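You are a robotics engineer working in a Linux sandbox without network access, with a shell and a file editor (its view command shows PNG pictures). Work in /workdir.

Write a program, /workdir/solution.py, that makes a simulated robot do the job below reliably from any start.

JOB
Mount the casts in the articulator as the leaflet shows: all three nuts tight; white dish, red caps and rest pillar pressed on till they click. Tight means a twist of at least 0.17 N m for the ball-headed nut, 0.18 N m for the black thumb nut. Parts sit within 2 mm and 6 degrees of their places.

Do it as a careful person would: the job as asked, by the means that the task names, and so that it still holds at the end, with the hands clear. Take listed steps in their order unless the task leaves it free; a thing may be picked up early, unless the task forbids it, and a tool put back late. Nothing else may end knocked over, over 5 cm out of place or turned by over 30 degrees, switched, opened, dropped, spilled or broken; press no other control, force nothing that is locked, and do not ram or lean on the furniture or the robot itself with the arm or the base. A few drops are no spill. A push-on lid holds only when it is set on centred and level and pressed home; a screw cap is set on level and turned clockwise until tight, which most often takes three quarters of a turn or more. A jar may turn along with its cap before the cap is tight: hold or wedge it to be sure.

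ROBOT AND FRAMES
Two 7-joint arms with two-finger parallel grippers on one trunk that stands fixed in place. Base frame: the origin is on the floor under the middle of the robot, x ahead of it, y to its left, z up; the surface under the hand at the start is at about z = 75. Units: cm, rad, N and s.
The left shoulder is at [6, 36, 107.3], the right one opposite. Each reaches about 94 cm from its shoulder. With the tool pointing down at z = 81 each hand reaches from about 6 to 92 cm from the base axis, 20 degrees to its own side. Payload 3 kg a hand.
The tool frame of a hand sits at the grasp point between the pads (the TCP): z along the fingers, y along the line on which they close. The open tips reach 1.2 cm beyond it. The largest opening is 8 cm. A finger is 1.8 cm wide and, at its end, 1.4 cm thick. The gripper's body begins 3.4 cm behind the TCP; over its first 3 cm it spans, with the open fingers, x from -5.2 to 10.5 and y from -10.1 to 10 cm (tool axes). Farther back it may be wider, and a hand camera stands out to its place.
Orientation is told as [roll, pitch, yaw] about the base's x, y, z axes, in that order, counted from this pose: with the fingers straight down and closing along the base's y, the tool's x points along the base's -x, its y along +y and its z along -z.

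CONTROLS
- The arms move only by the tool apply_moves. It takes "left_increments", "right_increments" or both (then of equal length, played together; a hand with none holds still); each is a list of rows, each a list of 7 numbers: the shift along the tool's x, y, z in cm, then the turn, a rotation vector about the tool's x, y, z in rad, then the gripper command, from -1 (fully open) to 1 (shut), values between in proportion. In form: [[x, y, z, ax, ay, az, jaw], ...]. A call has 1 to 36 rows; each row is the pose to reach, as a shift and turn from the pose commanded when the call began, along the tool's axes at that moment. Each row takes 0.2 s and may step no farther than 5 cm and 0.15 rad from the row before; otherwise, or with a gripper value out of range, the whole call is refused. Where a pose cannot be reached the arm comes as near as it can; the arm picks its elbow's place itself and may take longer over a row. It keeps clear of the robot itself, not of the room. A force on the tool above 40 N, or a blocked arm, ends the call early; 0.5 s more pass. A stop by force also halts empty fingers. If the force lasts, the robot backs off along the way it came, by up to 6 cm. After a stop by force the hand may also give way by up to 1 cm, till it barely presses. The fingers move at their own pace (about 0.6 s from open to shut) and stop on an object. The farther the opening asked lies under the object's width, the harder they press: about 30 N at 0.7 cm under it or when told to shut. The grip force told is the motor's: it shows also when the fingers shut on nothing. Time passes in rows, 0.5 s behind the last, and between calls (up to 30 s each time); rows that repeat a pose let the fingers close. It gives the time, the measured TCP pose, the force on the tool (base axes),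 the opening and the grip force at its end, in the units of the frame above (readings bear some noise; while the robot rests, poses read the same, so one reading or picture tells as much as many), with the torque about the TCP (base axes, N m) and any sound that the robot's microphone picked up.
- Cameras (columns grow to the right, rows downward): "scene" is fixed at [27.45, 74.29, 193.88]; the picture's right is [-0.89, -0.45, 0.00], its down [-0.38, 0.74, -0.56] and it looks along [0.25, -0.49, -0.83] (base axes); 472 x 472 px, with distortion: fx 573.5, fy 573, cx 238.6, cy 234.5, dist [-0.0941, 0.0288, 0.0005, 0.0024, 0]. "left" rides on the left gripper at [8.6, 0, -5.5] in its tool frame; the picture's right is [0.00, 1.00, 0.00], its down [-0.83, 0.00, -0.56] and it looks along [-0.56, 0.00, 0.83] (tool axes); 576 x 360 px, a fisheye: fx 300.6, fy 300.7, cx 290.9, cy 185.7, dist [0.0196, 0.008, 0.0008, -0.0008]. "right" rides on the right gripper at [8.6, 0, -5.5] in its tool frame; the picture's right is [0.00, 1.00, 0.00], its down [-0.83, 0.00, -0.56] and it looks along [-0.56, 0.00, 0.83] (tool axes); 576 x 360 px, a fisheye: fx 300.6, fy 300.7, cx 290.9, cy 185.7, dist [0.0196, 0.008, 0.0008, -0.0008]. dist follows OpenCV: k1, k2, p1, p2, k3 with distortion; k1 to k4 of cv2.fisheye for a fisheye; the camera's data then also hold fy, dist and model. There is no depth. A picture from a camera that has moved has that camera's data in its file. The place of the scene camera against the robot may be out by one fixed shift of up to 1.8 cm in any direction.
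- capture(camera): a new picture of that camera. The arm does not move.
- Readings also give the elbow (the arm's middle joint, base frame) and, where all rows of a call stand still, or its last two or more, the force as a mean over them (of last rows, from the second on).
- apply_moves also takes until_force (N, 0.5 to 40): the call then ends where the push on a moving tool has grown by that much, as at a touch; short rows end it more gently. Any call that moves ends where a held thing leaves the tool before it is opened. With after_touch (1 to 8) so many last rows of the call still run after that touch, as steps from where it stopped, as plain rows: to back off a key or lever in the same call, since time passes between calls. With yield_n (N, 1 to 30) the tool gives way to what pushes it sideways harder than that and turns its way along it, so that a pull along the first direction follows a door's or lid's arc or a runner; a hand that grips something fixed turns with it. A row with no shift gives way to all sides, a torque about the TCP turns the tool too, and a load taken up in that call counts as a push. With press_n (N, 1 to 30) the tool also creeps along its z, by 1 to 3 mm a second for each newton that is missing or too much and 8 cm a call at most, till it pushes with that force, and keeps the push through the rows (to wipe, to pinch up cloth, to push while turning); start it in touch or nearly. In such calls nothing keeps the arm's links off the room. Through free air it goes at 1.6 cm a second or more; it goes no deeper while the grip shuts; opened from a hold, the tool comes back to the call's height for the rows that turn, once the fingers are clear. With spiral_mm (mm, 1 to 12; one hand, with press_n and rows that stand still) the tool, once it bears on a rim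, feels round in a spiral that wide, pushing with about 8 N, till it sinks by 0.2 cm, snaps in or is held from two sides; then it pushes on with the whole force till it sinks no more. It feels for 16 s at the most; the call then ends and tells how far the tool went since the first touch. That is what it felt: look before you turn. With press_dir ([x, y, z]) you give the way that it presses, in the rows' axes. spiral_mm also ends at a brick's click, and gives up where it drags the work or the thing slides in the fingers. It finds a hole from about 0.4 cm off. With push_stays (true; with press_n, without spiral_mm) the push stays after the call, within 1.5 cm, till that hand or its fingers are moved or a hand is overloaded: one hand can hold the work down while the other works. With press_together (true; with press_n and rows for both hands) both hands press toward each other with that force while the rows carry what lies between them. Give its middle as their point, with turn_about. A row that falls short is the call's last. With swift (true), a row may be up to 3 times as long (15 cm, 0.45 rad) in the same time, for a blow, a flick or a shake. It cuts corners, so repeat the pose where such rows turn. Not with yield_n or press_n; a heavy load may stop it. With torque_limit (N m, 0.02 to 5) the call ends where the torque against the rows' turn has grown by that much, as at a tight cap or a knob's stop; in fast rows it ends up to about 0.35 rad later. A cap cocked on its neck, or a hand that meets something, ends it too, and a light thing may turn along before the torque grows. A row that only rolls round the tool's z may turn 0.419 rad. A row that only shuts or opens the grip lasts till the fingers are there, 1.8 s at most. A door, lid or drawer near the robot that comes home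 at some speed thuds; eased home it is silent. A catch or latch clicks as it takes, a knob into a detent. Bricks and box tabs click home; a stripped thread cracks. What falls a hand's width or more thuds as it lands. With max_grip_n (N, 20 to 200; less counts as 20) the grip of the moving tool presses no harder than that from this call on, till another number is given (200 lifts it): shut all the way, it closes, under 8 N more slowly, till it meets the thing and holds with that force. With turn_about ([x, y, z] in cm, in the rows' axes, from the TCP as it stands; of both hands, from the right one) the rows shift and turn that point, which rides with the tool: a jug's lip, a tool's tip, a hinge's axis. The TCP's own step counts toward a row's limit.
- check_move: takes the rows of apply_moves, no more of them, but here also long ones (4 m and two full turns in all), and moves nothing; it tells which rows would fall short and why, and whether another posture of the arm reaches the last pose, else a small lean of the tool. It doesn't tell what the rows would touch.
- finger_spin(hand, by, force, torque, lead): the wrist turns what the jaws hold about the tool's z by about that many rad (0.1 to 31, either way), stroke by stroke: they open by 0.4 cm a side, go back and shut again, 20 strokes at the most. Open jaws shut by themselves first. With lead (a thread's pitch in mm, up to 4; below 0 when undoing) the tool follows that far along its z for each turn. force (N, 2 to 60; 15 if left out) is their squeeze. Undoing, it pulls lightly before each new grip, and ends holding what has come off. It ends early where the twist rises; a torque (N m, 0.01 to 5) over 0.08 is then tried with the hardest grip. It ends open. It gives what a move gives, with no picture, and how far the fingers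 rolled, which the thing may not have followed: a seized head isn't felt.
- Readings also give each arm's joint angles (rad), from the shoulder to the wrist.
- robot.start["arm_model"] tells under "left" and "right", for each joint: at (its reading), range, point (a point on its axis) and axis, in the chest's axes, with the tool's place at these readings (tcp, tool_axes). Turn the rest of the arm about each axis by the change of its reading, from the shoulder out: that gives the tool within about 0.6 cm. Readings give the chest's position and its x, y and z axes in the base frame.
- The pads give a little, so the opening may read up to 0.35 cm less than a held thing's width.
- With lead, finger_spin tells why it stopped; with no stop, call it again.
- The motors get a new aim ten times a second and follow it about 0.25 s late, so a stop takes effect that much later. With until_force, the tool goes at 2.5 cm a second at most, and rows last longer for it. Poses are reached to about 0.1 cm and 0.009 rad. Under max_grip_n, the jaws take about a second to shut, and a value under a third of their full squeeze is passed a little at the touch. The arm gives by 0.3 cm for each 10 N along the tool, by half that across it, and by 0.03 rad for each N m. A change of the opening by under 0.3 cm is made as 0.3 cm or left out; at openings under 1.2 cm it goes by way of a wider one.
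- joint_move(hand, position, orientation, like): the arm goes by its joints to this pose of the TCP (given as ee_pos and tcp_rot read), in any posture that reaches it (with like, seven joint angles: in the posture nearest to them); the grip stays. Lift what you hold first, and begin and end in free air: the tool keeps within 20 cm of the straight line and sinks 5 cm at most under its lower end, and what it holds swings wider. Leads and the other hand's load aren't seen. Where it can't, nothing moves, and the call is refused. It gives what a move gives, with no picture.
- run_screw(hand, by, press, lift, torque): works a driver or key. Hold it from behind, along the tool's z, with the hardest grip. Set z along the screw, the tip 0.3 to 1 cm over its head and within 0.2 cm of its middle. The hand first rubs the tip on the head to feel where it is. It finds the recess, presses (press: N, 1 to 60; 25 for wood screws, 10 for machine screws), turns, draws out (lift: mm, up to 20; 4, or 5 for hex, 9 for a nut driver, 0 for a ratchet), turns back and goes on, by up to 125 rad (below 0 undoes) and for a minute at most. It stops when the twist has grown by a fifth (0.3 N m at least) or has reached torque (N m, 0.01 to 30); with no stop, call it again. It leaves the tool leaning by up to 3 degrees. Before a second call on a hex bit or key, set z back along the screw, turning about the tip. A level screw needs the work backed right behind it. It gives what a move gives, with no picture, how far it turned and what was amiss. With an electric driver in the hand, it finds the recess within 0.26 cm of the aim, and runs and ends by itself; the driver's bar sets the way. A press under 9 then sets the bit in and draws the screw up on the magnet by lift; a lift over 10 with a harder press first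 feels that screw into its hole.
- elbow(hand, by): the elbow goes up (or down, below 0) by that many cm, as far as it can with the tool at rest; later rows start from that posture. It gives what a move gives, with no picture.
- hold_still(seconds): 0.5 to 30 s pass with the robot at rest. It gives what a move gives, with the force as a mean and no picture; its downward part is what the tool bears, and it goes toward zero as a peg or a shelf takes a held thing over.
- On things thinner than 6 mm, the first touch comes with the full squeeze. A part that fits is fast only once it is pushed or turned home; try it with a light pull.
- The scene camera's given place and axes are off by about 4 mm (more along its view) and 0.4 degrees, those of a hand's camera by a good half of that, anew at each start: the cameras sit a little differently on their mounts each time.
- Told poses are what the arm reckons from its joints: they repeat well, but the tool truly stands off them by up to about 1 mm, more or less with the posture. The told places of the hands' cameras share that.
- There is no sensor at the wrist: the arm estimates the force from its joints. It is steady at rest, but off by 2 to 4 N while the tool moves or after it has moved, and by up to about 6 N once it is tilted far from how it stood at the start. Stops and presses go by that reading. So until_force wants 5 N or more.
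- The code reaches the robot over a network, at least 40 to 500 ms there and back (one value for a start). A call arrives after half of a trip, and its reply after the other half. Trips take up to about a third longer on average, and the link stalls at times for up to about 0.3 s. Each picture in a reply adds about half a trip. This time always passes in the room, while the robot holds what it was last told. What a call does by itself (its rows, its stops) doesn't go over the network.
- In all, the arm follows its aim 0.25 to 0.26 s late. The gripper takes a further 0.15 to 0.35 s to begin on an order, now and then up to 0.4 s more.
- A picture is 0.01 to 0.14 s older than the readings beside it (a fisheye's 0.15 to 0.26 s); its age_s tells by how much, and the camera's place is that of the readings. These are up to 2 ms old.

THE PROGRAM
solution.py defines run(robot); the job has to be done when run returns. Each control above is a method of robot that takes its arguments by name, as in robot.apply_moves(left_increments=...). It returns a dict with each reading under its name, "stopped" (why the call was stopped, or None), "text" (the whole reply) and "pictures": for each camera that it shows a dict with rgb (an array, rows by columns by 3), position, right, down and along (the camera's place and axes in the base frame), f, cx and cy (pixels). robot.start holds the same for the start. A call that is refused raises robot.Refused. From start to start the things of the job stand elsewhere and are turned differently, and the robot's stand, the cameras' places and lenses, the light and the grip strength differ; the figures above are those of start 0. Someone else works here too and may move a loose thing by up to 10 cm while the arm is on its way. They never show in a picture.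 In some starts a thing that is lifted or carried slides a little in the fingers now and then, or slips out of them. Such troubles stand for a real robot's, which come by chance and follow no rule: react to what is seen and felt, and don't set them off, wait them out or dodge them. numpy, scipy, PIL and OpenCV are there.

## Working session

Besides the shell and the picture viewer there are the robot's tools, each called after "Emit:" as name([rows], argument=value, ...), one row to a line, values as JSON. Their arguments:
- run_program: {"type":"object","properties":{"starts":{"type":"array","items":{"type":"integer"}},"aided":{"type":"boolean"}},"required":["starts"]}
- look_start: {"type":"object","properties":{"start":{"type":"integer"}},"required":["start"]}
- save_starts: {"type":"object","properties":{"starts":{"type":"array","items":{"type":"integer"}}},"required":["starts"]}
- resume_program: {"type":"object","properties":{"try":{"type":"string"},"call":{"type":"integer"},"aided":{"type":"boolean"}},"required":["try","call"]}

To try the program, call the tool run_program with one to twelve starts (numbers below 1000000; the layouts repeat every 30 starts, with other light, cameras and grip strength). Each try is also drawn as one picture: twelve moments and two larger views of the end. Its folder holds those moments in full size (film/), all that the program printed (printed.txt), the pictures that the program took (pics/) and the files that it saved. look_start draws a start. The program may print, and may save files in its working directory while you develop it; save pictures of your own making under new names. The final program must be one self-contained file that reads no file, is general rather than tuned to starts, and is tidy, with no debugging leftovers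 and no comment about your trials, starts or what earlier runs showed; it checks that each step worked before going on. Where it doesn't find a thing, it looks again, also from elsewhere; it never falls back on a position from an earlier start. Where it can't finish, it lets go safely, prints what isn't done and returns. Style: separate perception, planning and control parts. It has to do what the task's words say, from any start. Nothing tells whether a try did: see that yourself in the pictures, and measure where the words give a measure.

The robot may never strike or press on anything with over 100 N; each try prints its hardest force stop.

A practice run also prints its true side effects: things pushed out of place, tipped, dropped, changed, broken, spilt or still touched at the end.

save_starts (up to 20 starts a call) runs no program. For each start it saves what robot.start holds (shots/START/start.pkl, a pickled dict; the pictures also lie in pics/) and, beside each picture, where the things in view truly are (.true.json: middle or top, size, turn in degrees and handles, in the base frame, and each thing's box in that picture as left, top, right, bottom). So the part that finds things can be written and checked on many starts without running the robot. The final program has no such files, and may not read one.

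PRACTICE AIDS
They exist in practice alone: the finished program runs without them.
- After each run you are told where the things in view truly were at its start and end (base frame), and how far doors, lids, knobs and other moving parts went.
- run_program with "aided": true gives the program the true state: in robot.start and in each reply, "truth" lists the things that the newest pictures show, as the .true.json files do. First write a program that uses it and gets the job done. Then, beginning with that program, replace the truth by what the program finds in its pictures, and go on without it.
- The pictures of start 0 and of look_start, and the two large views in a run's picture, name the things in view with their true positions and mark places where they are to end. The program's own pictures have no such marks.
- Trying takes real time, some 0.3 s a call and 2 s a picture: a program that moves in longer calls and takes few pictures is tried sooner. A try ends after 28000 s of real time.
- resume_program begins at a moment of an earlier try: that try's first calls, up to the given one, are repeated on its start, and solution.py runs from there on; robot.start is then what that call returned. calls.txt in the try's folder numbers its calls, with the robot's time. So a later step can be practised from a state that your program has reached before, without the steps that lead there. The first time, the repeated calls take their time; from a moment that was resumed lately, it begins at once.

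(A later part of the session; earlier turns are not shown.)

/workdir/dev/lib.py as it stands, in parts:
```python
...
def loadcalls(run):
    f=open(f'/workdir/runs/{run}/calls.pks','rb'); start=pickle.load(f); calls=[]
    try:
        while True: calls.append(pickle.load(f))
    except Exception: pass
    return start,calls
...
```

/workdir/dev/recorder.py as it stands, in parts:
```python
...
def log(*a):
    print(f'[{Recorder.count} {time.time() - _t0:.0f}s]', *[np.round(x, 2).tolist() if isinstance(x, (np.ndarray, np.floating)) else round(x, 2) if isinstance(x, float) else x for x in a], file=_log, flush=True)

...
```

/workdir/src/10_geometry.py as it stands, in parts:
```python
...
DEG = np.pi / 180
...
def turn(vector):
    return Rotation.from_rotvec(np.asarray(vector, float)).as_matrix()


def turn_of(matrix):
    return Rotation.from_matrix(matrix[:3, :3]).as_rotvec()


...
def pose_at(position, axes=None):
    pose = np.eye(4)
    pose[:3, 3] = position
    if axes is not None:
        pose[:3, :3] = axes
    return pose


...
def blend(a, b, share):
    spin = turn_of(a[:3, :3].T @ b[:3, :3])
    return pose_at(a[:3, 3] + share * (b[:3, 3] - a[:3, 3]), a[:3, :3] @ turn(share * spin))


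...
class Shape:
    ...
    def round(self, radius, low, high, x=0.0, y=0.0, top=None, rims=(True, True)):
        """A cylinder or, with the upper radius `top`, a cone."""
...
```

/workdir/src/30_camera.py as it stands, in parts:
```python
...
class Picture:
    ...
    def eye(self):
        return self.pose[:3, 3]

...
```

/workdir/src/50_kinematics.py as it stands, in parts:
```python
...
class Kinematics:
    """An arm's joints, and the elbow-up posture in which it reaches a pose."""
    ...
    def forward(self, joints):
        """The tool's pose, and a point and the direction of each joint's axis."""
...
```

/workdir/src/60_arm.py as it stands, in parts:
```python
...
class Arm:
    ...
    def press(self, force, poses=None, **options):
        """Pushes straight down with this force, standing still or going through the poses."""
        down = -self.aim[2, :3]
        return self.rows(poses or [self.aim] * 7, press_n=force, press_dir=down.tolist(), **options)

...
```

```bash
cd /workdir; ls runs/012_start22 | head -40; cut -c1-260 runs/012_start22/log.txt | head -150
```

```text
calls.pks
calls.txt
film
film.png
log.txt
pics
printed.txt
solution.py
state0.pkl
state1.pkl
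state10.pkl
state11.pkl
state12.pkl
state13.pkl
state14.pkl
state15.pkl
state16.pkl
state2.pkl
state3.pkl
state4.pkl
state5.pkl
state6.pkl
state7.pkl
state8.pkl
state9.pkl
[27 68s] scene 30s (29, -60) lower fr 0.40 54,3 | upper fr 0.61 45,-16 | blue cas 0.52 36,11 t9 | yellow c 0.64 51,27 | orange p 0.71 50,20 | blue pla 0.68 54,48 | wax bite 0.49 35,33 t6 | post 0.43 61,37 | post 0.43 61,30 | brace 0.29 61,22 | pin 0.33 61,-35 
[27 68s] site 0s [54.16 3.44 75.27 y-93.8 t1.7] -> [54.16 3.44 75.27 y-93.8 t1.7]
[27 69s] in the way 1s None
[33 94s]   frame 0.68 seen 1.00 [0.29, 0.07, -0.4] [0.9, -1.4, 0.2] [54.45 3.51 74.87 y-93.6 t0.0]
[33 94s]   frame 0.72 seen 1.00 [0.01, -0.05, 0.04] [0.0, -0.0, 0.1] [54.46 3.47 74.92 y-93.5 t0.0]
[33 94s] calibrated right [0.04, 0.03, 0.28] [-0.08, -0.01, -0.02]
[40 111s]   frame 0.69 seen 1.00 [-0.16, 0.01, -0.1] [-0.0, 0.1, -0.0] [54.30 3.48 74.81 y-93.5 t0.1]
[40 111s]   frame 0.70 seen 1.00 [0.01, 0.01, 0.04] [0.0, 0.0, -0.0] [54.31 3.49 74.85 y-93.5 t0.1]
[40 111s] calibrated left [0.07, -0.0, 0.01] [-0.03, 0.02, 0.02]
[40 111s] == 0 white dish t 70.8
[40 112s]   plan 0.2s right direct open 4.6 at [0.0, 0.0, 1.4] lean 7.41 0.07 yaw 115.49 -3.53
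[45 125s]   find white dish 0.7s 0.42 [50.93 -45.60 75.00 y-90.2 t0.0] mid [50.93, -45.6, 75.7] 0.18 [([50.9, -45.5, 75.7], 177.0, 0)]
[45 125s]   plan 0.1s right direct open 4.6 at [0.0, 0.0, 1.4] lean 0.02 0.07 yaw 59.85 -3.53
[47 129s]   recheck 0.36 [50.93, -45.59, 75.7] [50.93 -45.58 75.00 y-90.1 t0.0]
[49 131s]   hover [-0.03, 0.04, 0.01] [0.0, 0.1, -0.1] [0.2, 0.7, 1.5]
[50 132s]   lower False [-0.02, 0.06, -0.03] [-0.2, -0.5, -0.1]  [-0.5, 0.9, -0.1]
[52 136s]   picked 2.71 42.9 hold-plan [0.03, 0.01, -0.04] [-0.5, 0.1, -0.1]
[54 147s]   held 0.45 g-0.2 [0.05, -0.05, 0.03] [0.3, 0.2, -0.0] [([47.9, 3.8, 85.3], 114.0, 0)] [47.92, 3.82, 85.26]
[54 147s]   frame 0.73 seen 0.38 [0.12, -0.06, 0.16] [0.0, -0.1, 0.0] [54.43 3.43 75.01 y-93.5 t0.0]
[56 151s]   held 0.50 g0.3 [0.01, -0.03, -0.0] [0.3, 0.0, -0.0] [([48.2, 3.8, 78.9], 114.0, 0)] [48.2, 3.78, 78.86]
[56 151s]   frame 0.69 seen 0.28 [0.01, -0.01, -0.02] [0.0, -0.0, 0.0] [54.44 3.42 74.99 y-93.5 t0.0]
[58 154s]   hover [0.01, 0.03, 0.05] [0.1, 0.1, -0.2] [0.8, 0.6, 0.0]
[59 158s]   lower True [0.08, 0.02, 0.55] [0.3, -0.2, 0.0] [-0.03 -6.12 1.75 y-60.0 t0.3] [1.5, 1.6, 2.0]
[60 163s]   HEARD snap
[60 163s]   press 20 [] None [-0.03 -6.16 1.63 y-59.8 t0.2] 77.98 [-3.5, -2.7, 18.1] [-0.24, 0.18, 0.24] ['heard: snap']
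[64 169s]   frame 0.68 seen 0.53 [-0.01, 0.0, 0.01] [-0.0, -0.0, -0.0] [54.42 3.43 75.00 y-93.5 t0.0]
[64 169s]   mounted 0.80 n197 g0.1 [-0.01 -6.19 1.62 y-60.0 t0.2] meant [0.00 -6.20 1.60 y-60.0 t0.0] [([0.01, -6.23, 2.3], 113.0, 0)]
[64 169s] == 1 post t 109.1
[64 169s]   plan 0.0s left direct open 3.4 at [0.0, 0.0, 6.3] lean 0.07 0.05 yaw 0.64 -3.47
[65 173s]   STOP stopped in row 18 (right hand): the arm was blocked (forearm on something outside); the commanded pose is now the measured one [40.94 -27.38 100.93 y-1.9 t169.0]
[65 173s] !! SETBACK Setback('the right arm stopped on its way (stopped in row 18 (right hand): the arm was blocked (forearm on something outside); the commanded pose is now the measured one)')
[65 173s]   plan 0.0s left direct open 3.4 at [0.0, 0.0, 6.3] lean 0.07 0.05 yaw 0.64 -3.47
[66 175s]   STOP stopped in row 2 (right hand): the arm was blocked (forearm on something outside); the commanded pose is now the measured one [40.83 -27.68 100.92 y0.6 t169.0]
[66 175s] !! SETBACK Setback('the right arm stopped on its way (stopped in row 2 (right hand): the arm was blocked (forearm on something outside); the commanded pose is now the measured one)')
[66 175s]   plan 0.0s left direct open 3.4 at [0.0, 0.0, 6.3] lean 0.07 0.05 yaw 0.64 -3.47
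[67 176s]   STOP stopped in row 3 (right hand): the arm was blocked; the commanded pose is now the measured one [40.28 -29.89 102.18 y1.2 t167.9]
[67 176s] !! SETBACK Setback('the right arm stopped on its way (stopped in row 3 (right hand): the arm was blocked; the commanded pose is now the measured one)')
[67 176s]   plan 0.0s left direct open 3.4 at [0.0, 0.0, 6.3] lean 0.07 0.05 yaw 0.64 -3.47
[68 177s]   STOP stopped in row 3 (right hand): the arm was blocked; the commanded pose is now the measured one [39.68 -32.54 103.71 y-0.2 t167.2]
[68 177s] !! SETBACK Setback('the right arm stopped on its way (stopped in row 3 (right hand): the arm was blocked; the commanded pose is now the measured one)')
[68 177s]   plan 0.0s left direct open 3.4 at [0.0, 0.0, 6.3] lean 0.07 0.05 yaw 0.64 -3.47
[73 188s]   find post 0.5s 0.27 [60.77 30.09 75.80 y-89.3 t0.1] mid [60.77, 30.09, 80.1] 0.05 [([60.9, 30.1, 80.2], -89.0, 0)]
[73 188s]   plan 0.0s left direct open 3.4 at [0.0, 0.0, 6.3] lean 0.06 0.05 yaw -89.3 -3.47
[75 193s]   recheck 0.24 [60.74, 30.1, 80.1] [60.73 30.10 75.80 y-88.5 t0.0]
[77 194s]   hover [-0.01, 0.06, -0.05] [-0.3, -0.4, 0.4] [1.6, 2.2, 1.0]
[78 196s]   lower False [0.01, -0.09, 0.03] [-0.1, 0.5, -0.1]  [3.3, 1.6, 1.4]
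[80 203s]   picked 1.55 43.5 hold-plan [0.11, 0.06, 0.02] [-0.5, 0.1, -0.1]
[82 210s]   held 0.54 g0.1 [-0.01, 0.02, -0.02] [-0.2, -1.6, 0.7] [([60.3, 7.6, 86.6], -4.0, 0)] [60.29, 7.65, 86.49]
[82 210s]   frame 0.69 seen 0.62 [-0.14, -0.0, -0.05] [-0.0, 0.1, -0.1] [54.29 3.43 74.96 y-93.6 t0.0]
[84 214s]   held 0.58 g0.0 [-0.03, 0.0, -0.02] [-0.2, -1.4, 0.1] [([60.2, 7.6, 83.4], -3.0, 1)] [60.15, 7.65, 83.34]
[84 214s]   frame 0.61 seen 0.61 [0.02, 0.03, -0.03] [0.0, 0.0, 0.1] [54.31 3.45 74.92 y-93.5 t0.1]
[86 217s]   hover [-0.02, -0.01, 0.04] [0.1, -0.2, 0.0] [1.8, 1.6, 0.8]
[87 221s]   lower True [0.1, -0.0, 0.4] [0.3, -0.6, -0.0] [-4.64 5.77 1.70 y90.0 t0.7] [4.5, 2.3, 1.9]
[90 226s]   frame 0.69 seen 0.58 [0.0, 0.03, 0.01] [-0.0, -0.0, 0.2] [54.31 3.48 74.94 y-93.3 t0.0]
[90 226s]   mounted 0.54 n117 g-0.1 [-4.58 5.52 1.64 y89.4 t0.4] meant [-4.60 5.60 1.70 y90.0 t0.0] [([-4.55, 5.63, 6.07], -3.0, 0)]
[90 226s] == 2 post t 151.9
[90 226s]   plan 0.0s left direct open 3.4 at [0.0, 0.0, 6.3] lean 0.12 0.04 yaw 6.63 -3.29
[94 234s]   find post 0.5s 0.30 [60.66 36.59 75.80 y-88.3 t0.0] mid [60.67, 36.59, 80.1] 0.09 [([60.8, 36.6, 80.2], -89.0, 0)]
[94 234s]   plan 0.0s left direct open 3.4 at [0.0, 0.0, 6.3] lean 0.04 0.04 yaw -88.3 -3.29
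[96 239s]   recheck 0.32 [60.66, 36.59, 80.1] [60.66 36.59 75.80 y-88.6 t0.1]
[98 241s]   hover [0.0, 0.0, 0.04] [-0.0, 0.1, -0.1] [2.3, 1.8, 2.6]
[99 243s]   lower False [-0.03, 0.0, -0.01] [0.2, -0.3, -0.1]  [2.1, 0.6, 1.4]
[101 248s]   picked 1.55 42.8 hold-plan [-0.03, -0.02, -0.01] [0.2, -0.2, -0.1]
[103 257s]   held 0.55 g0.1 [-0.01, 0.02, -0.01] [-0.1, -1.6, 0.4] [([59.6, -1.5, 86.5], -4.0, 0)] [59.58, -1.47, 86.37]
[103 257s]   frame 0.63 seen 0.68 [-0.01, -0.02, 0.0] [0.1, 0.0, -0.0] [54.30 3.46 74.94 y-93.3 t0.1]
[105 260s]   held 0.53 g0.1 [0.01, 0.03, -0.01] [-0.5, -1.5, 0.8] [([59.6, -1.4, 83.5], -3.0, 2)] [59.56, -1.43, 83.36]
[105 260s]   frame 0.60 seen 0.67 [0.01, 0.05, -0.02] [-0.0, 0.0, -0.0] [54.31 3.51 74.92 y-93.3 t0.1]
[107 263s]   hover [0.02, 0.01, -0.0] [0.1, -0.1, 0.4] [-0.4, 0.8, 1.3]
[108 268s]   lower True [0.09, 0.0, 0.41] [-0.1, -0.4, -0.1] [4.60 5.73 1.71 y89.9 t0.4] [2.5, 2.5, 2.2]
[111 272s]   frame 0.61 seen 0.64 [-0.02, -0.03, 0.02] [0.0, -0.0, -0.1] [54.29 3.48 74.94 y-93.4 t0.1]
[111 272s]   mounted 0.59 n118 g-0.1 [4.63 5.54 1.65 y90.0 t0.3] meant [4.60 5.60 1.70 y90.0 t0.0] [([4.64, 5.69, 6.07], -3.0, 0)]
[111 272s] == 3 brace t 183.6
[111 272s]   plan 0.0s left direct open 3.8 at [0.0, 0.0, 1.0] lean 3.14 0.06 yaw -89.06 -93.41
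[115 283s]   find brace 0.6s 0.46 [60.91 22.08 76.54 y-89.0 t0.1] mid [60.91, 22.08, 76.93] 0.2 [([61.0, 22.1, 77.0], -89.0, 0)]
[115 283s]   plan 0.0s left direct open 3.8 at [0.0, 0.0, 0.7] lean 0.07 0.06 yaw -89.02 -93.41
[117 287s]   recheck 0.48 [60.89, 22.06, 76.89] [60.89 22.06 76.50 y-89.1 t0.1]
[119 288s]   hover [0.01, 0.05, 0.03] [0.0, -0.0, -0.2] [2.3, 2.3, 2.5]
[120 290s]   lower False [0.01, -0.04, -0.0] [0.1, -0.0, 0.2]  [1.5, 2.9, 0.4]
[122 295s]   picked 1.91 42.3 hold-plan [0.04, -0.0, -0.01] [0.0, -0.1, 0.2]
[124 301s]   held 0.65 g0.0 [0.03, -0.07, 0.0] [-0.1, 0.4, -0.0] [([59.9, 3.2, 89.7], -93.0, 0)] [59.82, 3.16, 89.6]
[124 301s]   frame 0.61 seen 0.73 [0.02, 0.03, 0.02] [-0.0, 0.0, 0.2] [54.31 3.50 74.96 y-93.2 t0.1]
[126 305s]   held 0.66 g0.0 [0.01, -0.07, -0.01] [-0.2, 0.5, -0.0] [([60.1, 3.2, 86.7], -93.0, 1)] [59.97, 3.15, 86.61]
[126 305s]   frame 0.63 seen 0.70 [-0.02, -0.0, -0.01] [-0.0, 0.1, -0.0] [54.29 3.50 74.95 y-93.3 t0.1]
[128 308s]   hover [0.09, -0.03, 0.01] [0.3, 0.2, 0.1] [2.1, 1.1, 1.9]
[129 313s]   lower False [0.02, -0.0, 0.35] [0.2, -0.2, -0.3] [0.00 5.62 8.55 y-0.3 t0.2] [1.3, 1.3, 7.0]
[132 318s]   frame 0.63 seen 0.62 [0.04, 0.0, 0.0] [0.0, -0.1, 0.0] [54.33 3.50 74.95 y-93.3 t0.1]
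[132 318s]   mounted 0.74 n172 g-0.0 [0.02 5.60 8.53 y-0.2 t0.1] meant [0.00 5.60 8.60 y0.0 t0.0] [([-0.02, 5.67, 9.05], -94.0, 0)]
[132 318s] == 4 ball-headed nut t 213.9
[132 319s]   plan 0.0s left direct open 4.26 at [0.0, 0.0, 1.35] lean 5.66 0.05 yaw -99.58 -3.27
[136 329s]   find ball-headed nut 0.7s 0.56 [31.54 -5.14 75.00 y-7.5 t0.0] mid [31.55, -5.14, 76.43] 0.13 [([31.7, -5.2, 76.4], 83.0, 0)]
[136 329s]   plan 0.0s left direct open 4.26 at [0.0, 0.0, 1.35] lean 0.02 0.05 yaw -22.47 -3.27
[138 333s]   recheck 0.52 [31.55, -5.12, 76.44] [31.55 -5.12 75.00 y-7.2 t0.0]
[140 335s]   hover [0.03, -0.01, 0.06] [0.2, 0.0, -0.1] [1.2, 1.6, 1.8]
[141 337s]   lower False [-0.03, 0.02, -0.04] [-0.3, -0.2, 0.1]  [1.0, 1.1, 2.0]
[143 341s]   picked 2.38 42.9 hold-plan [-0.02, 0.0, -0.04] [-0.2, 0.3, 0.1]
[145 348s]   held 0.57 g0.4 [-0.02, -0.01, -0.03] [-0.0, 1.1, -0.0] [([60.2, 7.8, 90.6], 102.0, 0)] [60.12, 7.83, 90.66]
[145 348s]   frame 0.65 seen 0.75 [0.08, -0.04, 0.03] [-0.0, 0.0, -0.1] [54.41 3.46 74.98 y-93.4 t0.1]
[145 348s]   seat 0.70 n81 [-4.58 5.59 1.70 y89.6 t0.0]
[147 352s]   held 0.57 g0.6 [-0.03, 0.02, -0.04] [-0.2, 1.1, 0.0] [([60.3, 7.7, 87.5], 102.0, 1)] [60.25, 7.73, 87.54]
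[147 352s]   frame 0.54 seen 0.74 [-0.05, 0.01, -0.06] [-0.0, -0.0, 0.0] [54.36 3.47 74.92 y-93.3 t0.1]
[147 352s]   seat 0.69 n154 [-4.58 5.56 1.70 y89.5 t0.0]
[149 355s]   hover [0.07, 0.02, -0.01] [-0.2, -0.2, 0.0] [1.9, 3.2, -0.2]
[150 358s]   lower True [0.1, -0.0, 1.25] [-0.2, -0.2, 0.0] [-4.58 5.66 10.25 y105.0 t0.3] [1.6, 2.3, -0.4]
[151 360s]   press 7 [] None [-4.55 5.64 10.25 y105.2 t0.4] 86.43 [1.5, 3.8, 6.1] [0.02, -0.01, -0.06] ['hardest press of base, trunk or arm so far: 39 N', 'stops so far: 4']
[152 384s]   press 7 ['torque_limit'] None [-4.54 5.67 10.16 y-95.3 t0.5] 86.34 [-0.7, -0.1, 8.6] [0.01, 0.16, 0.05] ['hardest press of base, trunk or arm so far: 39 N', 'stops so far: 4']
[155 477s]   finger_spin the grip shut on nothing 5.76 [-4.08 5.53 10.97 y18.2 t0.7] 0.0 [3.1, 1.5, -0.3]
[157 480s]   frame 0.04 seen 0.85 [0.08, -0.03, 0.08] [0.0, -0.0, -0.3] [54.44 3.44 75.00 y-93.6 t0.0]
[157 482s]   mounted 0.65 n145 g1.6 [-4.51 5.66 9.81 y105.0 t1.0] meant [-4.58 5.56 9.40 y105.0 t0.0] [([-4.59, 5.7, 11.42], -48.0, 0)]
[161 489s]   frame 0.57 seen 0.90 [-0.07, -0.07, -0.1] [-0.0, 0.1, 0.1] [59.43 3.79 74.89 y-79.5 t0.1]
[161 489s]   mounted 0.63 n265 g0.5 [-4.58 5.66 9.87 y105.0 t1.0] meant [-4.58 5.56 9.40 y105.0 t0.0] [([-4.63, 5.78, 11.53], -48.0, 0)]
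[161 489s] !! SETBACK Setback('the ball-headed nut does not sit right')
[161 490s]   plan 0.4s left direct open 4.26 at [0.0, 0.0, 1.35] lean 0.91 0.11 yaw -169.53 10.48
[165 499s]   find ball-headed nut 0.8s 0.51 [64.18 9.34 84.99 y32.0 t0.0] mid [64.18, 9.34, 86.42] 0.24 [([64.3, 9.4, 86.4], -48.0, 0)]
[165 500s]   plan 0.2s left direct open 4.26 at [0.0, 0.0, 1.35] lean 0.03 0.11 yaw -103.0 10.48
[167 505s]   recheck 0.5 [64.19, 9.35, 86.39] [64.19 9.35 84.96 y32.0 t0.0]
[169 506s]   hover [0.0, 0.01, -0.03] [-0.1, -0.0, -0.0] [2.3, 1.3, 1.1]
[170 508s]   lower False [0.0, -0.02, -0.01] [-0.0, -0.0, -0.0]  [3.5, 1.8, 2.0]
[172 513s]   picked 2.41 43.1 hold-plan [0.02, 0.0, 0.0] [-0.1, -0.2, -0.0]
[174 523s]   held 0.55 g0.0 [0.06, 0.01, 0.03] [-0.3, 1.6, 0.0] [([64.2, 9.3, 90.6], 64.0, 4)] [64.01, 9.28, 90.56]
[174 523s]   frame 0.40 seen 0.74 [-0.03, 0.02, 0.05] [0.0, -0.1, -0.3] [59.40 3.82 74.94 y-79.8 t0.0]
[174 523s]   seat 0.13 n81 [-4.57 5.58 1.70 y89.5 t0.0]
[176 527s]   held 0.56 g0.4 [0.05, 0.01, 0.02] [-0.3, 1.5, 0.0] [([64.3, 9.3, 87.8], 64.0, 3)] [64.16, 9.3, 87.74]
[176 527s]   frame 0.41 seen 0.74 [0.02, -0.01, -0.04] [-0.0, 0.0, 0.2] [59.42 3.81 74.90 y-79.7 t0.0]
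[176 527s]   seat 0.27 n156 [-4.52 5.59 1.70 y89.8 t0.0]
[181 538s]   hover [0.0, -0.08, -0.01] [-0.3, 0.1, -0.2] [3.8, 2.8, 36.3]
[182 541s]   lower True [0.06, -0.07, 1.59] [-0.3, 0.2, -0.2] [-4.50 5.60 10.59 y-135.2 t0.3] [0.5, 2.9, 4.5]
[185 548s]   held 0.31 g0.5 [0.12, 0.04, 0.05] [-0.2, 1.6, 0.0] [([64.3, 9.4, 91.4], 55.0, 3)] [63.95, 9.36, 90.47]
[185 548s]   frame 0.42 seen 0.74 [-0.01, 0.0, 0.04] [-0.0, -0.0, 0.2] [59.41 3.81 74.94 y-79.5 t0.0]
[185 548s]   seat 0.11 n81 [-4.49 5.57 1.70 y89.9 t0.0]
[187 553s]   held 0.31 g0.9 [0.11, 0.03, 0.03] [-0.1, 1.2, 0.0] [([64.4, 9.3, 88.4], 56.0, 1)] [64.03, 9.31, 87.51]
[187 553s]   frame 0.41 seen 0.73 [0.03, 0.0, -0.03] [-0.0, 0.0, -0.1] [59.44 3.81 74.91 y-79.5 t0.1]
[187 553s]   seat 0.26 n147 [-4.48 5.64 1.70 y89.9 t0.0]
[189 558s]   hover [0.0, 0.01, -0.05] [0.1, 0.0, -0.2] [1.8, 1.1, 1.1]
[190 562s]   lower True [0.06, -0.01, 1.26] [0.1, 0.0, -0.2] [-4.56 5.62 10.26 y-135.2 t0.1] [2.0, 2.3, 2.0]
[191 565s]   press 7 [] None [-4.55 5.63 10.25 y-135.3 t0.2] 86.55 [1.0, 2.6, 6.0] [-0.15, 0.2, -0.05] ['hardest press of base, trunk or arm so far: 39 N', 'stops so far: 5, the hardest at 43 N']
[192 568s]   press 7 ['torque_limit'] stopped in row 3 (left hand): the torque grew by the amount asked; the commanded pose is now the measured one [-4.58 5.55 10.01 y-145.6 t0.1] 86.31 [1.0, 1.4, -0.8] [-0.13, 0.13, 0.04] ['hardest press of base, trunk or arm
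[195 642s]   finger_spin None 12.57 [-4.54 5.53 10.98 y-0.3 t0.3] 3.83 [3.2, 1.6, 0.8]
[197 751s]   finger_spin None 12.57 [-4.53 5.50 10.92 y-0.1 t0.5] 3.8 [1.3, 3.1, 2.0]
[199 818s]   finger_spin the twist at the wrist rose to the torque asked for 7.58 [-4.58 5.54 11.14 y-21.0 t0.7] 3.8 [2.6, 1.7, -0.2]
[201 822s]   frame 0.60 seen 0.87 [-0.04, -0.03, 0.03] [0.0, 0.0, -0.7] [59.40 3.78 74.93 y-80.2 t0.1]
[201 822s]   mounted 0.67 n143 g0.7 [-4.64 5.64 9.51 y-135.0 t0.1] meant [-4.58 5.56 9.40 y-135.0 t0.0] [([-4.6, 5.76, 10.87], -169.0, 0)]
[201 822s] == 5 ball-headed nut t 511.6
[201 822s]   plan none 0.0s
[201 822s]   plan 0.1s right stop [72.75 -27.50 75.00 y30.0 t0.0]->[72.75 -27.50 75.00 y30.0 t0.0] open 4.26 at [-0.09, -0.05, 1.59] lean 9.48 7.5 yaw 63.63 60.0
[206 836s]   find ball-headed nut 0.6s 0.41 [82.01 -27.45 75.09 y35.9 t4.0] mid [82.07, -27.38, 76.51] 0.09 [([82.0, -27.4, 76.4], -128.0, 0)]
[206 836s]   plan none 0.0s
[206 836s]   plan 0.1s right stop [72.75 -27.50 75.00 y135.0 t0.0]->[72.75 -27.50 75.00 y135.0 t0.0] open 4.26 at [-0.05, 0.2, 1.57] lean 11.19 15.0 yaw 64.23 60.0
[208 839s]   recheck 0.39 [82.01, -27.43, 76.5] [82.01 -27.43 75.07 y136.5 t0.0]
[210 841s]   hover [-0.01, 0.02, 0.07] [0.2, 0.0, 0.4] [-0.4, -1.6, 0.0]
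[211 843s]   lower False [-0.06, -0.03, -0.06] [-0.2, -0.0, -0.1]  [-0.7, -0.3, -1.3]
```

View /workdir/runs/012_start22/film.png

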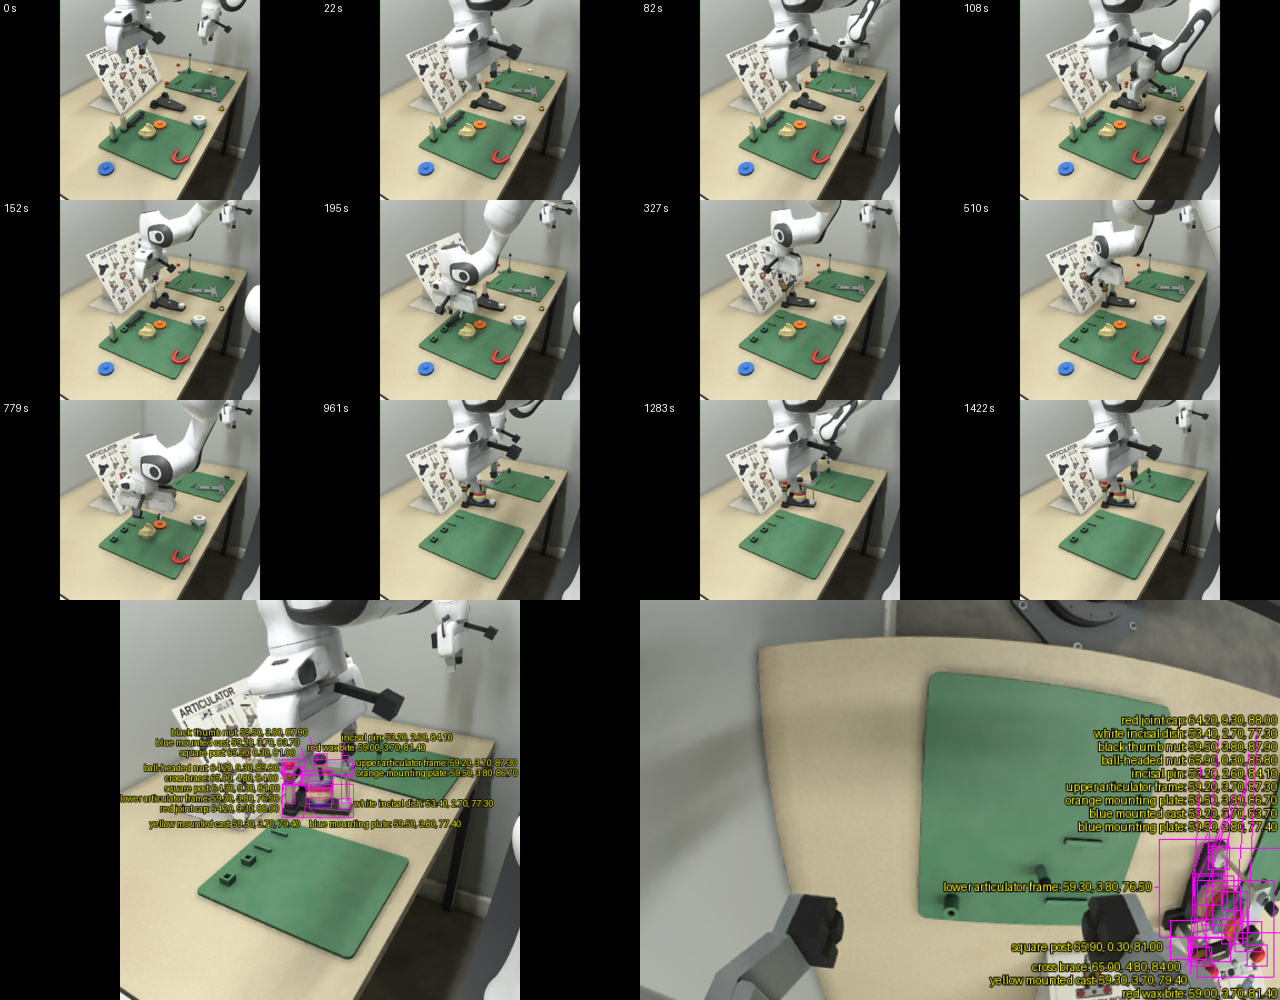

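```bash
cd /workdir; cat > dev/lg.sh <<'E'
#!/bin/bash
# lg.sh run from to [grep -E pattern to drop]
awk -v a=$2 -v b=$3 '{n=substr($1,2)+0; if(n>=a&&n<=b) print}' runs/$1/log.txt | grep -Ev "${4:-^$}" | sed -E "s/^\[([0-9]+) [0-9]+s\] +/\1 /; s/; the commanded pose is now the measured one//; s/'hardest press[^']*',? ?//; s/'stops so far[^']*',? ?//; s/, /,/g; s/\.0([],) ])/\1/g; s/stopped in row/row/; s/ \((left|right) hand\)//" | cut -c1-${W:-170}
E
chmod +x dev/lg.sh; dev/lg.sh 012_start22 212 600 'plan|find|recheck|hover|picked|held|frame |lower False'
```

```text
215 lower True [0.03,0.06,0.78] [-0.1,-0,-0.3] [33.01 7.92 0.12 y-145 t0.1] [1.1,-2.1,0.5]
230 seat 0.64 n97 [4.61 5.55 1.70 y89.7 t0]
232 seat 0.66 n185 [4.60 5.53 1.70 y89.5 t0]
235 lower True [0.11,0,1.25] [0.2,-0.1,0.1] [4.61 5.64 10.25 y150.1 t0.2] [0.9,-1,-0.1]
236 press 7 [] None [4.61 5.63 10.25 y150.1 t0.2] 86.47 [0.1,-2.1,6] [-0.03,0.23,0.27] []
237 press 7 ['torque_limit'] None [4.56 5.69 10.20 y-50.5 t0.3] 86.42 [0.2,0.7,7.5] [0.08,0.07,0.25] []
241 finger_spin None 12.57 [4.75 5.59 10.98 y154 t0.5] 3.8 [0.5,-0.1,0.4]
243 finger_spin None 12.57 [4.63 5.58 10.88 y153.8 t0.7] 3.8 [-0.3,0,-1]
245 finger_spin the twist at the wrist rose to the torque asked for 10.86 [4.63 5.60 10.85 y129.1 t0.3] 3.8 [0.1,-0.4,-0.1]
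247 mounted 0.68 n143 g0.2 [4.64 5.59 9.45 y150 t0.6] meant [4.60 5.53 9.40 y150 t0] [([4.68,5.61,10.86],6,0)]
247 == 6 blue plate t 738.2
266 lower True [0.01,0.01,0.39] [0,0.2,-0.1] [-0.01 0.01 1.60 y89.9 t0.2] [0.2,3,4.6]
269 mounted 0.67 n177 g-0.1 [-0.04 0.02 1.58 y91.1 t0.2] meant [0.00 0.00 1.60 y90 t0] [([-0.06,0.18,2.48],101,0)]
269 == 7 yellow cast t 774.7
282 seat 0.69 n177 [-0.03 0.01 1.60 y90.7 t0]
284 seat 0.62 n265 [-0.04 0.01 1.60 y91 t0]
287 lower True [0.06,0.02,0.4] [0,0.4,-0.1] [-0.06 0.05 2.60 y-0.1 t0.4] [2.1,2.8,2.7]
290 mounted 0.69 n132 g0.1 [-0.02 -0.04 2.71 y-0.6 t0.2] meant [-0.04 0.01 2.60 y0 t0] [([-0.03,-0.15,4.45],-81,0)]
290 == 8 wax bite t 802.9
303 seat 0.69 n106 [-0.02 0.04 2.60 y-0.6 t0]
305 seat 0.60 n201 [-0.00 0.03 2.60 y-1.5 t0]
311 mounted 0.70 n236 g-0.1 [-0.02 -0.47 5.88 y-0.6 t0.4] meant [-0.01 -0.47 5.95 y0 t0] [([-0.03,-0.32,6.45],-80,0)]
311 == 9 blue cast t 834.7
325 seat 0.68 n177 [0.02 -0.50 5.95 y-0.2 t0]
327 seat 0.60 n279 [0.01 -0.49 5.95 y-0.2 t0]
333 mounted 0.64 n287 g-0.2 [0.01 0.03 6.53 y0.2 t1.1] meant [0.02 0.01 6.70 y0 t0] [([-0.01,-0.3,8.7],-79,0)]
333 == 10 orange plate t 869.7
346 seat 0.52 n281 [-0.00 -0.09 6.70 y0.5 t0]
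348 seat 0.55 n476 [-0.01 -0.12 6.70 y0.4 t0]
354 mounted 0.64 n200 g-0.4 [0.03 -0.05 10.20 y89 t0.5] meant [-0.01 -0.12 10.40 y90 t0] [([0,-0.07,11.72],9,0)]
379 mounted 0.77 n349 g-0 [-0.03 -0.05 11.31 y0.2 t0.3] meant [0.00 0.00 11.40 y0 t0] [([-0.05,-0.33,12.35],-80,0)]
379 == 12 pin t 938.2
392 seat 0.68 n494 [-0.02 -0.07 11.40 y0.3 t0]
394 seat 0.69 n980 [-0.02 -0.09 11.40 y0.4 t0.1]
397 lower True [0.02,0.03,0.7] [-0,0.3,0.4] [-0.01 -6.32 2.90 y0.4 t0.3] [0.7,0.3,0.9]
398 press 10 ['spiral_mm'] None [-0.01 -6.01 2.84 y-0.9 t0.3] 89.84 [-0.2,1.5,8] [0.02,0.35,0.18] ['the right tool went since the first touch: [0.26,0.02,-0.05]',]
401 mounted 0.58 n143 g0.1 [0.07 -6.49 2.75 y0 t2.3] meant [0.02 -6.29 2.60 y0 t0] [([-0.04,-6.29,9.1],-12,2)]
401 == 13 thumb nut t 990.6
414 seat 0.69 n500 [-0.01 -0.08 11.40 y0.4 t0]
416 seat 0.61 n928 [-0.00 -0.08 11.40 y0.3 t0.1]
419 lower True [0.06,0.03,1.01] [0.3,-0.1,0] [-0.03 -0.01 13.01 y150 t0.3] [0.6,-0.9,-1.7]
420 press 7 [] None [-0.04 0.02 12.98 y150 t0.4] 89.23 [0.2,-0.8,7.5] [0.1,0.08,0.2] []
421 press 7 ['torque_limit'] None [-0.00 -0.02 12.94 y-50.4 t1] 89.19 [2.1,0.7,6.6] [0.04,0.1,0.28] []
424 finger_spin None 12.06 [-0.00 -0.03 13.77 y-12.3 t0.8] 4.62 [2.4,-0.6,-0.5]
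426 finger_spin None 12.57 [0.02 -0.04 13.78 y139.4 t0.1] 4.52 [-0.1,-1.6,0.8]
428 finger_spin the twist at the wrist rose to the torque asked for 9.86 [-0.05 -0.06 13.99 y148 t0.2] 4.46 [2.2,0,-0.3]
430 mounted 0.81 n113 g-0.5 [0.01 -0.05 12.34 y150 t0.5] meant [-0.00 -0.08 12.40 y150 t0] [([-0.02,-0.05,12.98],113,0)]
430 == 14 red cap t 1206.0
443 seat 0.67 n416 [0.00 -0.06 11.40 y0.4 t0]
445 seat 0.61 n782 [0.01 -0.05 11.40 y0.5 t0]
449 press 20 [] None [-4.69 5.70 11.90 y-29.9 t0.7] 88.21 [1.3,-4.1,21.8] [-0.39,0.1,0.17] []
450 HEARD snap
450 press 28 [] None [-4.67 5.80 11.86 y-30.4 t0.7] 88.17 [1.8,-3.4,28.6] [-0.61,0.15,-0.08] ['heard: snap',]
454 mounted 0.69 n84 g-0.5 [-4.60 5.48 12.33 y-30 t1.5] meant [-4.64 5.52 12.40 y-30 t0] [([-4.58,5.55,13.1],170,0)]
454 == 15 red cap t 1241.4
467 seat 0.69 n337 [0.01 -0.07 11.40 y0.3 t0]
469 seat 0.65 n625 [0.02 -0.08 11.40 y0.1 t0]
473 HEARD snap
473 press 20 [] None [4.61 5.84 11.85 y-0 t0.9] 88.19 [0.5,-4.5,19.4] [0.09,-0.13,0.32] ['heard: snap',]
477 mounted 0.63 n68 g-0.5 [4.59 5.53 12.34 y0 t1.2] meant [4.62 5.53 12.40 y0 t0] []
477 == 16 rest pillar t 1278.5
485 !! SETBACK Setback('the rest pillar is not where it was')
524 lower True [0,0.03,0.8] [-0,0.1,0.3] [26.90 -10.25 1.65 y170.1 t89.8] [1.8,-1.2,0.2]
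539 lower True [-0.03,0.04,0.75] [0.1,0.1,0.3] [26.97 -8.47 0.98 y110.1 t7.2] [3.7,2.3,0]
557 !! SETBACK Setback('the rest pillar is not where it was')
558 STOP row 6: the arm was blocked (forearm on something outside) [45.51 -29.83 99.23 y12.2 t174.9]
558 !! SETBACK Setback('the right arm stopped on its way (row 6: the arm was blocked (forearm on something outside))')
559 STOP row 3: the arm was blocked (forearm on something outside) [44.56 -30.59 100.04 y11.6 t174]
559 !! SETBACK Setback('the right arm stopped on its way (row 3: the arm was blocked (forearm on something outside))')
560 STOP row 3: the arm was blocked [43.09 -31.70 101.14 y18.1 t171.9]
560 !! SETBACK Setback('the right arm stopped on its way (row 3: the arm was blocked)')
561 STOP row 3: the arm was blocked (forearm on something outside) [42.18 -32.77 102.30 y13.3 t170.9]
561 !! SETBACK Setback('the right arm stopped on its way (row 3: the arm was blocked (forearm on something outside))')
562 STOP row 3: the arm was blocked (forearm on something outside) [41.38 -33.58 103.20 y12 t169.9]
562 !! SETBACK Setback('the right arm stopped on its way (row 3: the arm was blocked (forearm on something outside))')
562 end None
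563 STOP row 3: the arm was blocked (forearm on something outside) [40.55 -34.34 104.17 y9.6 t168.7]
```

```bash
cd /workdir/dev; cat >> lib.py <<'E'
def calllist(run,a,b,joints=False):
    st,calls=loadcalls(run)
    for k,name,kw,r in calls:
        if not a<=k<=b or name=='capture': continue
        n='left' if 'left_increments' in kw or kw.get('hand')=='left' else 'right'; rows=kw.get(n+'_increments')
        print(k,n[0],len(rows) if rows else name,f"t{r['t']:.0f}",np.round(r[n+'_ee_pos'],1).tolist(),np.round(np.array(r[n+'_tcp_rot'])/DEG).astype(int).tolist(),*([np.round(r[n+'_joint angles'],1).tolist(),np.round(r[n+'_elbow']).astype(int).tolist()] if joints else [r[n+'_force'],r[n+'_gripper_width']]),(r['stopped'] or '')[11:60])
def jointsel(run,n):
    st,calls=loadcalls(run); return [(k,r) for k,name,kw,r in calls if n+'_increments' in kw or kw.get('hand')==n]
E
python3 - <<'E'
from lib import *
for k,r in jointsel('012_start22','right'):
    if k<70 and (k<32 or k>38) and k not in range(47,52) and k not in range(56,62) or k in (520,522,526,528,530,537,541,543,545,547,549,551,553,555,558): print(k,np.round(r['right_ee_pos']).astype(int).tolist(),np.round(np.array(r['right_tcp_rot'])/DEG).astype(int).tolist(),np.round(r['right_joint angles'],1).tolist(),np.round(r['right_elbow']).astype(int).tolist())
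E
sed -n 150,158p ../runs/012_start22/calls.txt | cut -c1-300; ls ../runs/012_start22/film
```

```text
2 [39, -36, 106] [0, 14, 0] [0.1, -0.5, -0.1, 2.6, -0.0, 1.3, 0.0] [-2, -37, 139]
16 [39, -34, 106] [0, 14, 0] [0.1, -0.5, -0.0, 2.6, 0.0, 1.3, 0.1] [-2, -37, 139]
18 [55, -34, 106] [0, 14, 0] [0.1, -0.0, -0.0, 2.1, 0.0, 1.3, 0.0] [14, -36, 139]
20 [70, -34, 106] [0, 14, 0] [0.1, 0.5, -0.0, 1.4, 0.0, 1.5, 0.0] [27, -35, 132]
22 [70, -11, 106] [0, 14, 0] [0.3, 0.6, 0.1, 1.1, 0.0, 1.6, 0.4] [30, -28, 128]
24 [55, -11, 106] [0, 14, 0] [0.3, 0.1, 0.1, 1.9, 0.1, 1.3, 0.4] [18, -31, 137]
26 [39, -11, 106] [0, 14, 0] [0.4, -0.3, 0.2, 2.4, 0.2, 1.3, 0.5] [5, -35, 140]
28 [54, 3, 89] [0, 0, 85] [0.4, 0.5, 0.3, 1.9, -0.2, 0.8, -0.7] [25, -25, 132]
30 [54, 3, 89] [0, 0, 15] [0.6, 0.5, 0.1, 1.9, -0.1, 0.8, 0.5] [23, -23, 132]
42 [52, -45, 82] [0, 0, 30] [0.4, 0.3, -0.5, 2.5, 0.4, 0.4, -1.0] [23, -34, 135]
44 [51, -45, 82] [0, 0, 105] [0.1, 0.3, -0.3, 2.5, 0.2, 0.4, -2.1] [22, -37, 136]
46 [51, -46, 79] [0, 0, 60] [0.2, 0.4, -0.4, 2.5, 0.4, 0.3, -1.6] [25, -35, 134]
52 [51, -46, 78] [-1, 0, 60] [0.2, 0.4, -0.3, 2.5, 0.4, 0.3, -1.6] [26, -35, 133]
53 [48, 4, 86] [-1, 0, -3] [1.3, 0.5, -0.5, 2.1, 0.4, 0.7, 0.6] [16, -17, 132]
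55 [48, 4, 80] [-1, 0, -3] [1.2, 0.6, -0.5, 2.1, 0.5, 0.6, 0.5] [17, -14, 129]
62 [48, 4, 82] [0, 0, -3] [1.2, 0.6, -0.5, 2.1, 0.4, 0.6, 0.5] [17, -15, 130]
63 [48, 4, 83] [0, 0, -3] [1.3, 0.5, -0.5, 2.1, 0.4, 0.6, 0.5] [17, -16, 130]
65 [41, -27, 101] [0, 11, -1] [1.0, -0.5, -0.7, 2.6, -0.3, 1.1, 0.5] [5, -48, 138]
66 [41, -28, 101] [0, 11, -1] [0.9, -0.5, -0.7, 2.6, -0.3, 1.1, 0.5] [4, -47, 138]
67 [40, -30, 102] [0, 12, 0] [0.8, -0.5, -0.6, 2.6, -0.3, 1.2, 0.4] [2, -47, 138]
68 [40, -33, 104] [0, 13, 0] [0.7, -0.6, -0.6, 2.6, -0.3, 1.3, 0.3] [0, -46, 138]
69 [39, -36, 106] [0, 14, 0] [0.6, -0.6, -0.6, 2.6, -0.3, 1.4, 0.3] [-1, -47, 137]
520 [67, -33, 77] [0, 14, 5] [-0.2, 0.8, 0.3, 1.7, -0.3, 0.9, 0.1] [34, -39, 124]
522 [67, -34, 78] [0, 14, 5] [-0.2, 0.7, 0.3, 1.7, -0.2, 0.9, 0.1] [33, -39, 125]
526 [57, -25, 82] [0, -8, 0] [-0.0, 0.4, 0.2, 2.4, -0.4, 0.3, 0.5] [25, -35, 134]
537 [58, -24, 79] [0, -30, 179] [-0.6, 0.9, 0.8, 1.8, -0.5, 1.3, -2.6] [33, -46, 122]
541 [56, -24, 84] [0, 52, 120] [0.1, 0.4, 0.4, 2.3, -1.4, 1.1, -0.5] [26, -31, 133]
558 [46, -30, 99] [0, 5, 10] [-2.1, 0.4, 2.3, 2.6, -0.4, 1.0, 0.3] [7, -47, 138]
150 239.7 s apply_moves
151 240.9 s apply_moves
152 249.0 s apply_moves
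153 250.8 s apply_moves
154 254.1 s apply_moves
155 309.8 s finger_spin
156 311.1 s apply_moves
157 311.2 s capture
158 314.6 s apply_moves
00_0s.png
01_22s.png
02_82s.png
03_108s.png
04_152s.png
05_195s.png
06_327s.png
07_510s.png
08_779s.png
09_961s.png
10_1283s.png
11_1422s.png
```

```bash
cd /workdir/dev; grep -h "scene" ../runs/012_start*/log.txt | cut -c1-40; python3 - <<'E'
from lib import *
for run in ('012_start22','012_start24','012_start1','012_start26'):
    L=jointsel(run,'right'); print(run,'min elbow y',sorted((round(r['right_elbow'][1]),k) for k,r in L if not r['stopped'])[:4])
    for i,(k,r) in enumerate(L):
        if r['stopped'] and 'blocked' in r['stopped'] and run!='012_start22':
            for k,r in L[i-1:i+1]: print('  ',k,np.round(r['right_ee_pos']).astype(int).tolist(),np.round(np.array(r['right_tcp_rot'])/DEG).astype(int).tolist(),np.round(r['right_joint angles'],1).tolist(),np.round(r['right_elbow']).astype(int).tolist())
E
cat > ikfit.py <<'E'
from lib import *
from scipy.optimize import least_squares
data=[]
for run in ('012_start22','012_start24','012_start1','012_start26'):
    st,calls=loadcalls(run); K={n:Kinematics(st,n) for n in('left','right')}; last=st
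    for k,name,kw,r in calls:
        if name=='apply_moves' and not r['stopped'] and len(kw)==1:
            n='left' if 'left_increments' in kw else 'right'; rows=np.array(kw[n+'_increments']); q0,q1=np.array(last[n+'_joint angles']),np.array(r[n+'_joint angles'])
            if len(rows)>5 and np.abs(q1-q0).max()>.3: data.append((K[n],q0,rows,q1,run,k))
        if 'left_ee_pos' in r: last=r
def sim(K,q,rows,w,gain,rest,sub=2):
    base=K.forward(q)[0]; q=q.copy(); prev=base
    for row in rows:
        goal=base@pose_at(row[:3],turn(row[3:6]))
        for s in range(sub):
            g=blend(prev,goal,(s+1)/sub); t,p,d=K.forward(q); e=np.r_[(g[:3,3]-t[:3,3])/100,turn_of(g[:3,:3]@t[:3,:3].T)]
            J=np.hstack([np.cross(d,t[:3,3]-p)/100,d]).T; P=(J*w).T@np.linalg.inv((J*w)@J.T+1e-6*np.eye(6))
            q=q+P@e+(np.eye(7)-P@J)@(gain*(rest-q))
        prev=goal
    return q
if __name__=='__main__':
    print(len(data)); D=data[::4]
    def res(x): return np.array([(sim(K,q0,rows,np.exp(np.r_[0,x[:6]]),x[6:13]/100,K.home,1)-q1)[2] for K,q0,rows,q1,*_ in D])
    x=np.zeros(13); r=res(x); print('plain',np.percentile(np.abs(r),[50,80,95,100]).round(3), 'change',np.percentile([abs(d[3]-d[1])[2] for d in D],[50,80,95,100]).round(3))
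    s=least_squares(res,x,loss='soft_l1',f_scale=.02,max_nfev=8); print(s.x.round(2),np.percentile(np.abs(s.fun),[50,80,95,100]).round(3))
E
time python3 ikfit.py
```

```text
[27 75s] scene 35s (24, -75) lower fr 0.
[27 68s] scene 30s (29, -60) lower fr 0.
[27 79s] scene 32s (24, -65) lower fr 0.
[27 73s] scene 30s (34, -55) lower fr 0.
012_start22 min elbow y [(-47, 69), (-46, 529), (-46, 531), (-46, 533)]
012_start24 min elbow y [(-43, 375), (-43, 406), (-42, 34), (-40, 332)]
012_start1 min elbow y [(-48, 588), (-47, 592), (-45, 369), (-45, 372)]
012_start26 min elbow y [(-42, 665), (-41, 246), (-41, 248), (-41, 249)]
   47 [61, 7, 89] [0, 0, -55] [0.8, 0.7, -0.2, 1.6, 0.1, 0.9, 1.5] [25, -18, 127]
   49 [40, -34, 105] [0, 13, -3] [0.4, -0.5, -0.4, 2.6, -0.1, 1.3, 0.2] [0, -42, 139]
   54 [62, 7, 88] [0, 0, -55] [1.0, 0.7, -0.5, 1.6, 0.4, 0.9, 1.4] [23, -15, 126]
   56 [45, -25, 101] [0, 10, -14] [0.9, -0.4, -0.7, 2.5, -0.1, 1.1, 0.6] [7, -43, 139]
   61 [62, 7, 88] [0, 0, -55] [1.2, 0.8, -0.7, 1.5, 0.6, 1.0, 1.3] [21, -12, 124]
   63 [47, -21, 100] [0, 9, -18] [1.2, -0.3, -0.9, 2.4, -0.2, 1.0, 0.8] [11, -42, 139]
   68 [62, 7, 88] [0, 0, -55] [1.3, 0.9, -0.9, 1.5, 0.7, 1.1, 1.2] [19, -10, 123]
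   70 [48, -19, 99] [0, 8, -21] [1.5, -0.3, -1.1, 2.4, -0.2, 1.0, 0.9] [13, -42, 139]
486
plain [0.01  0.023 0.041 0.093] change [0.184 0.294 0.5   0.681]
[ 0.39 -0.04 -0.45  0.01 -0.08 -0.    0.21 -2.68  0.38 -0.17  1.1   3.93
  0.05] [0.006 0.017 0.033 0.077]
real	0m46.702s
user	0m46.360s
sys	0m0.398s
```

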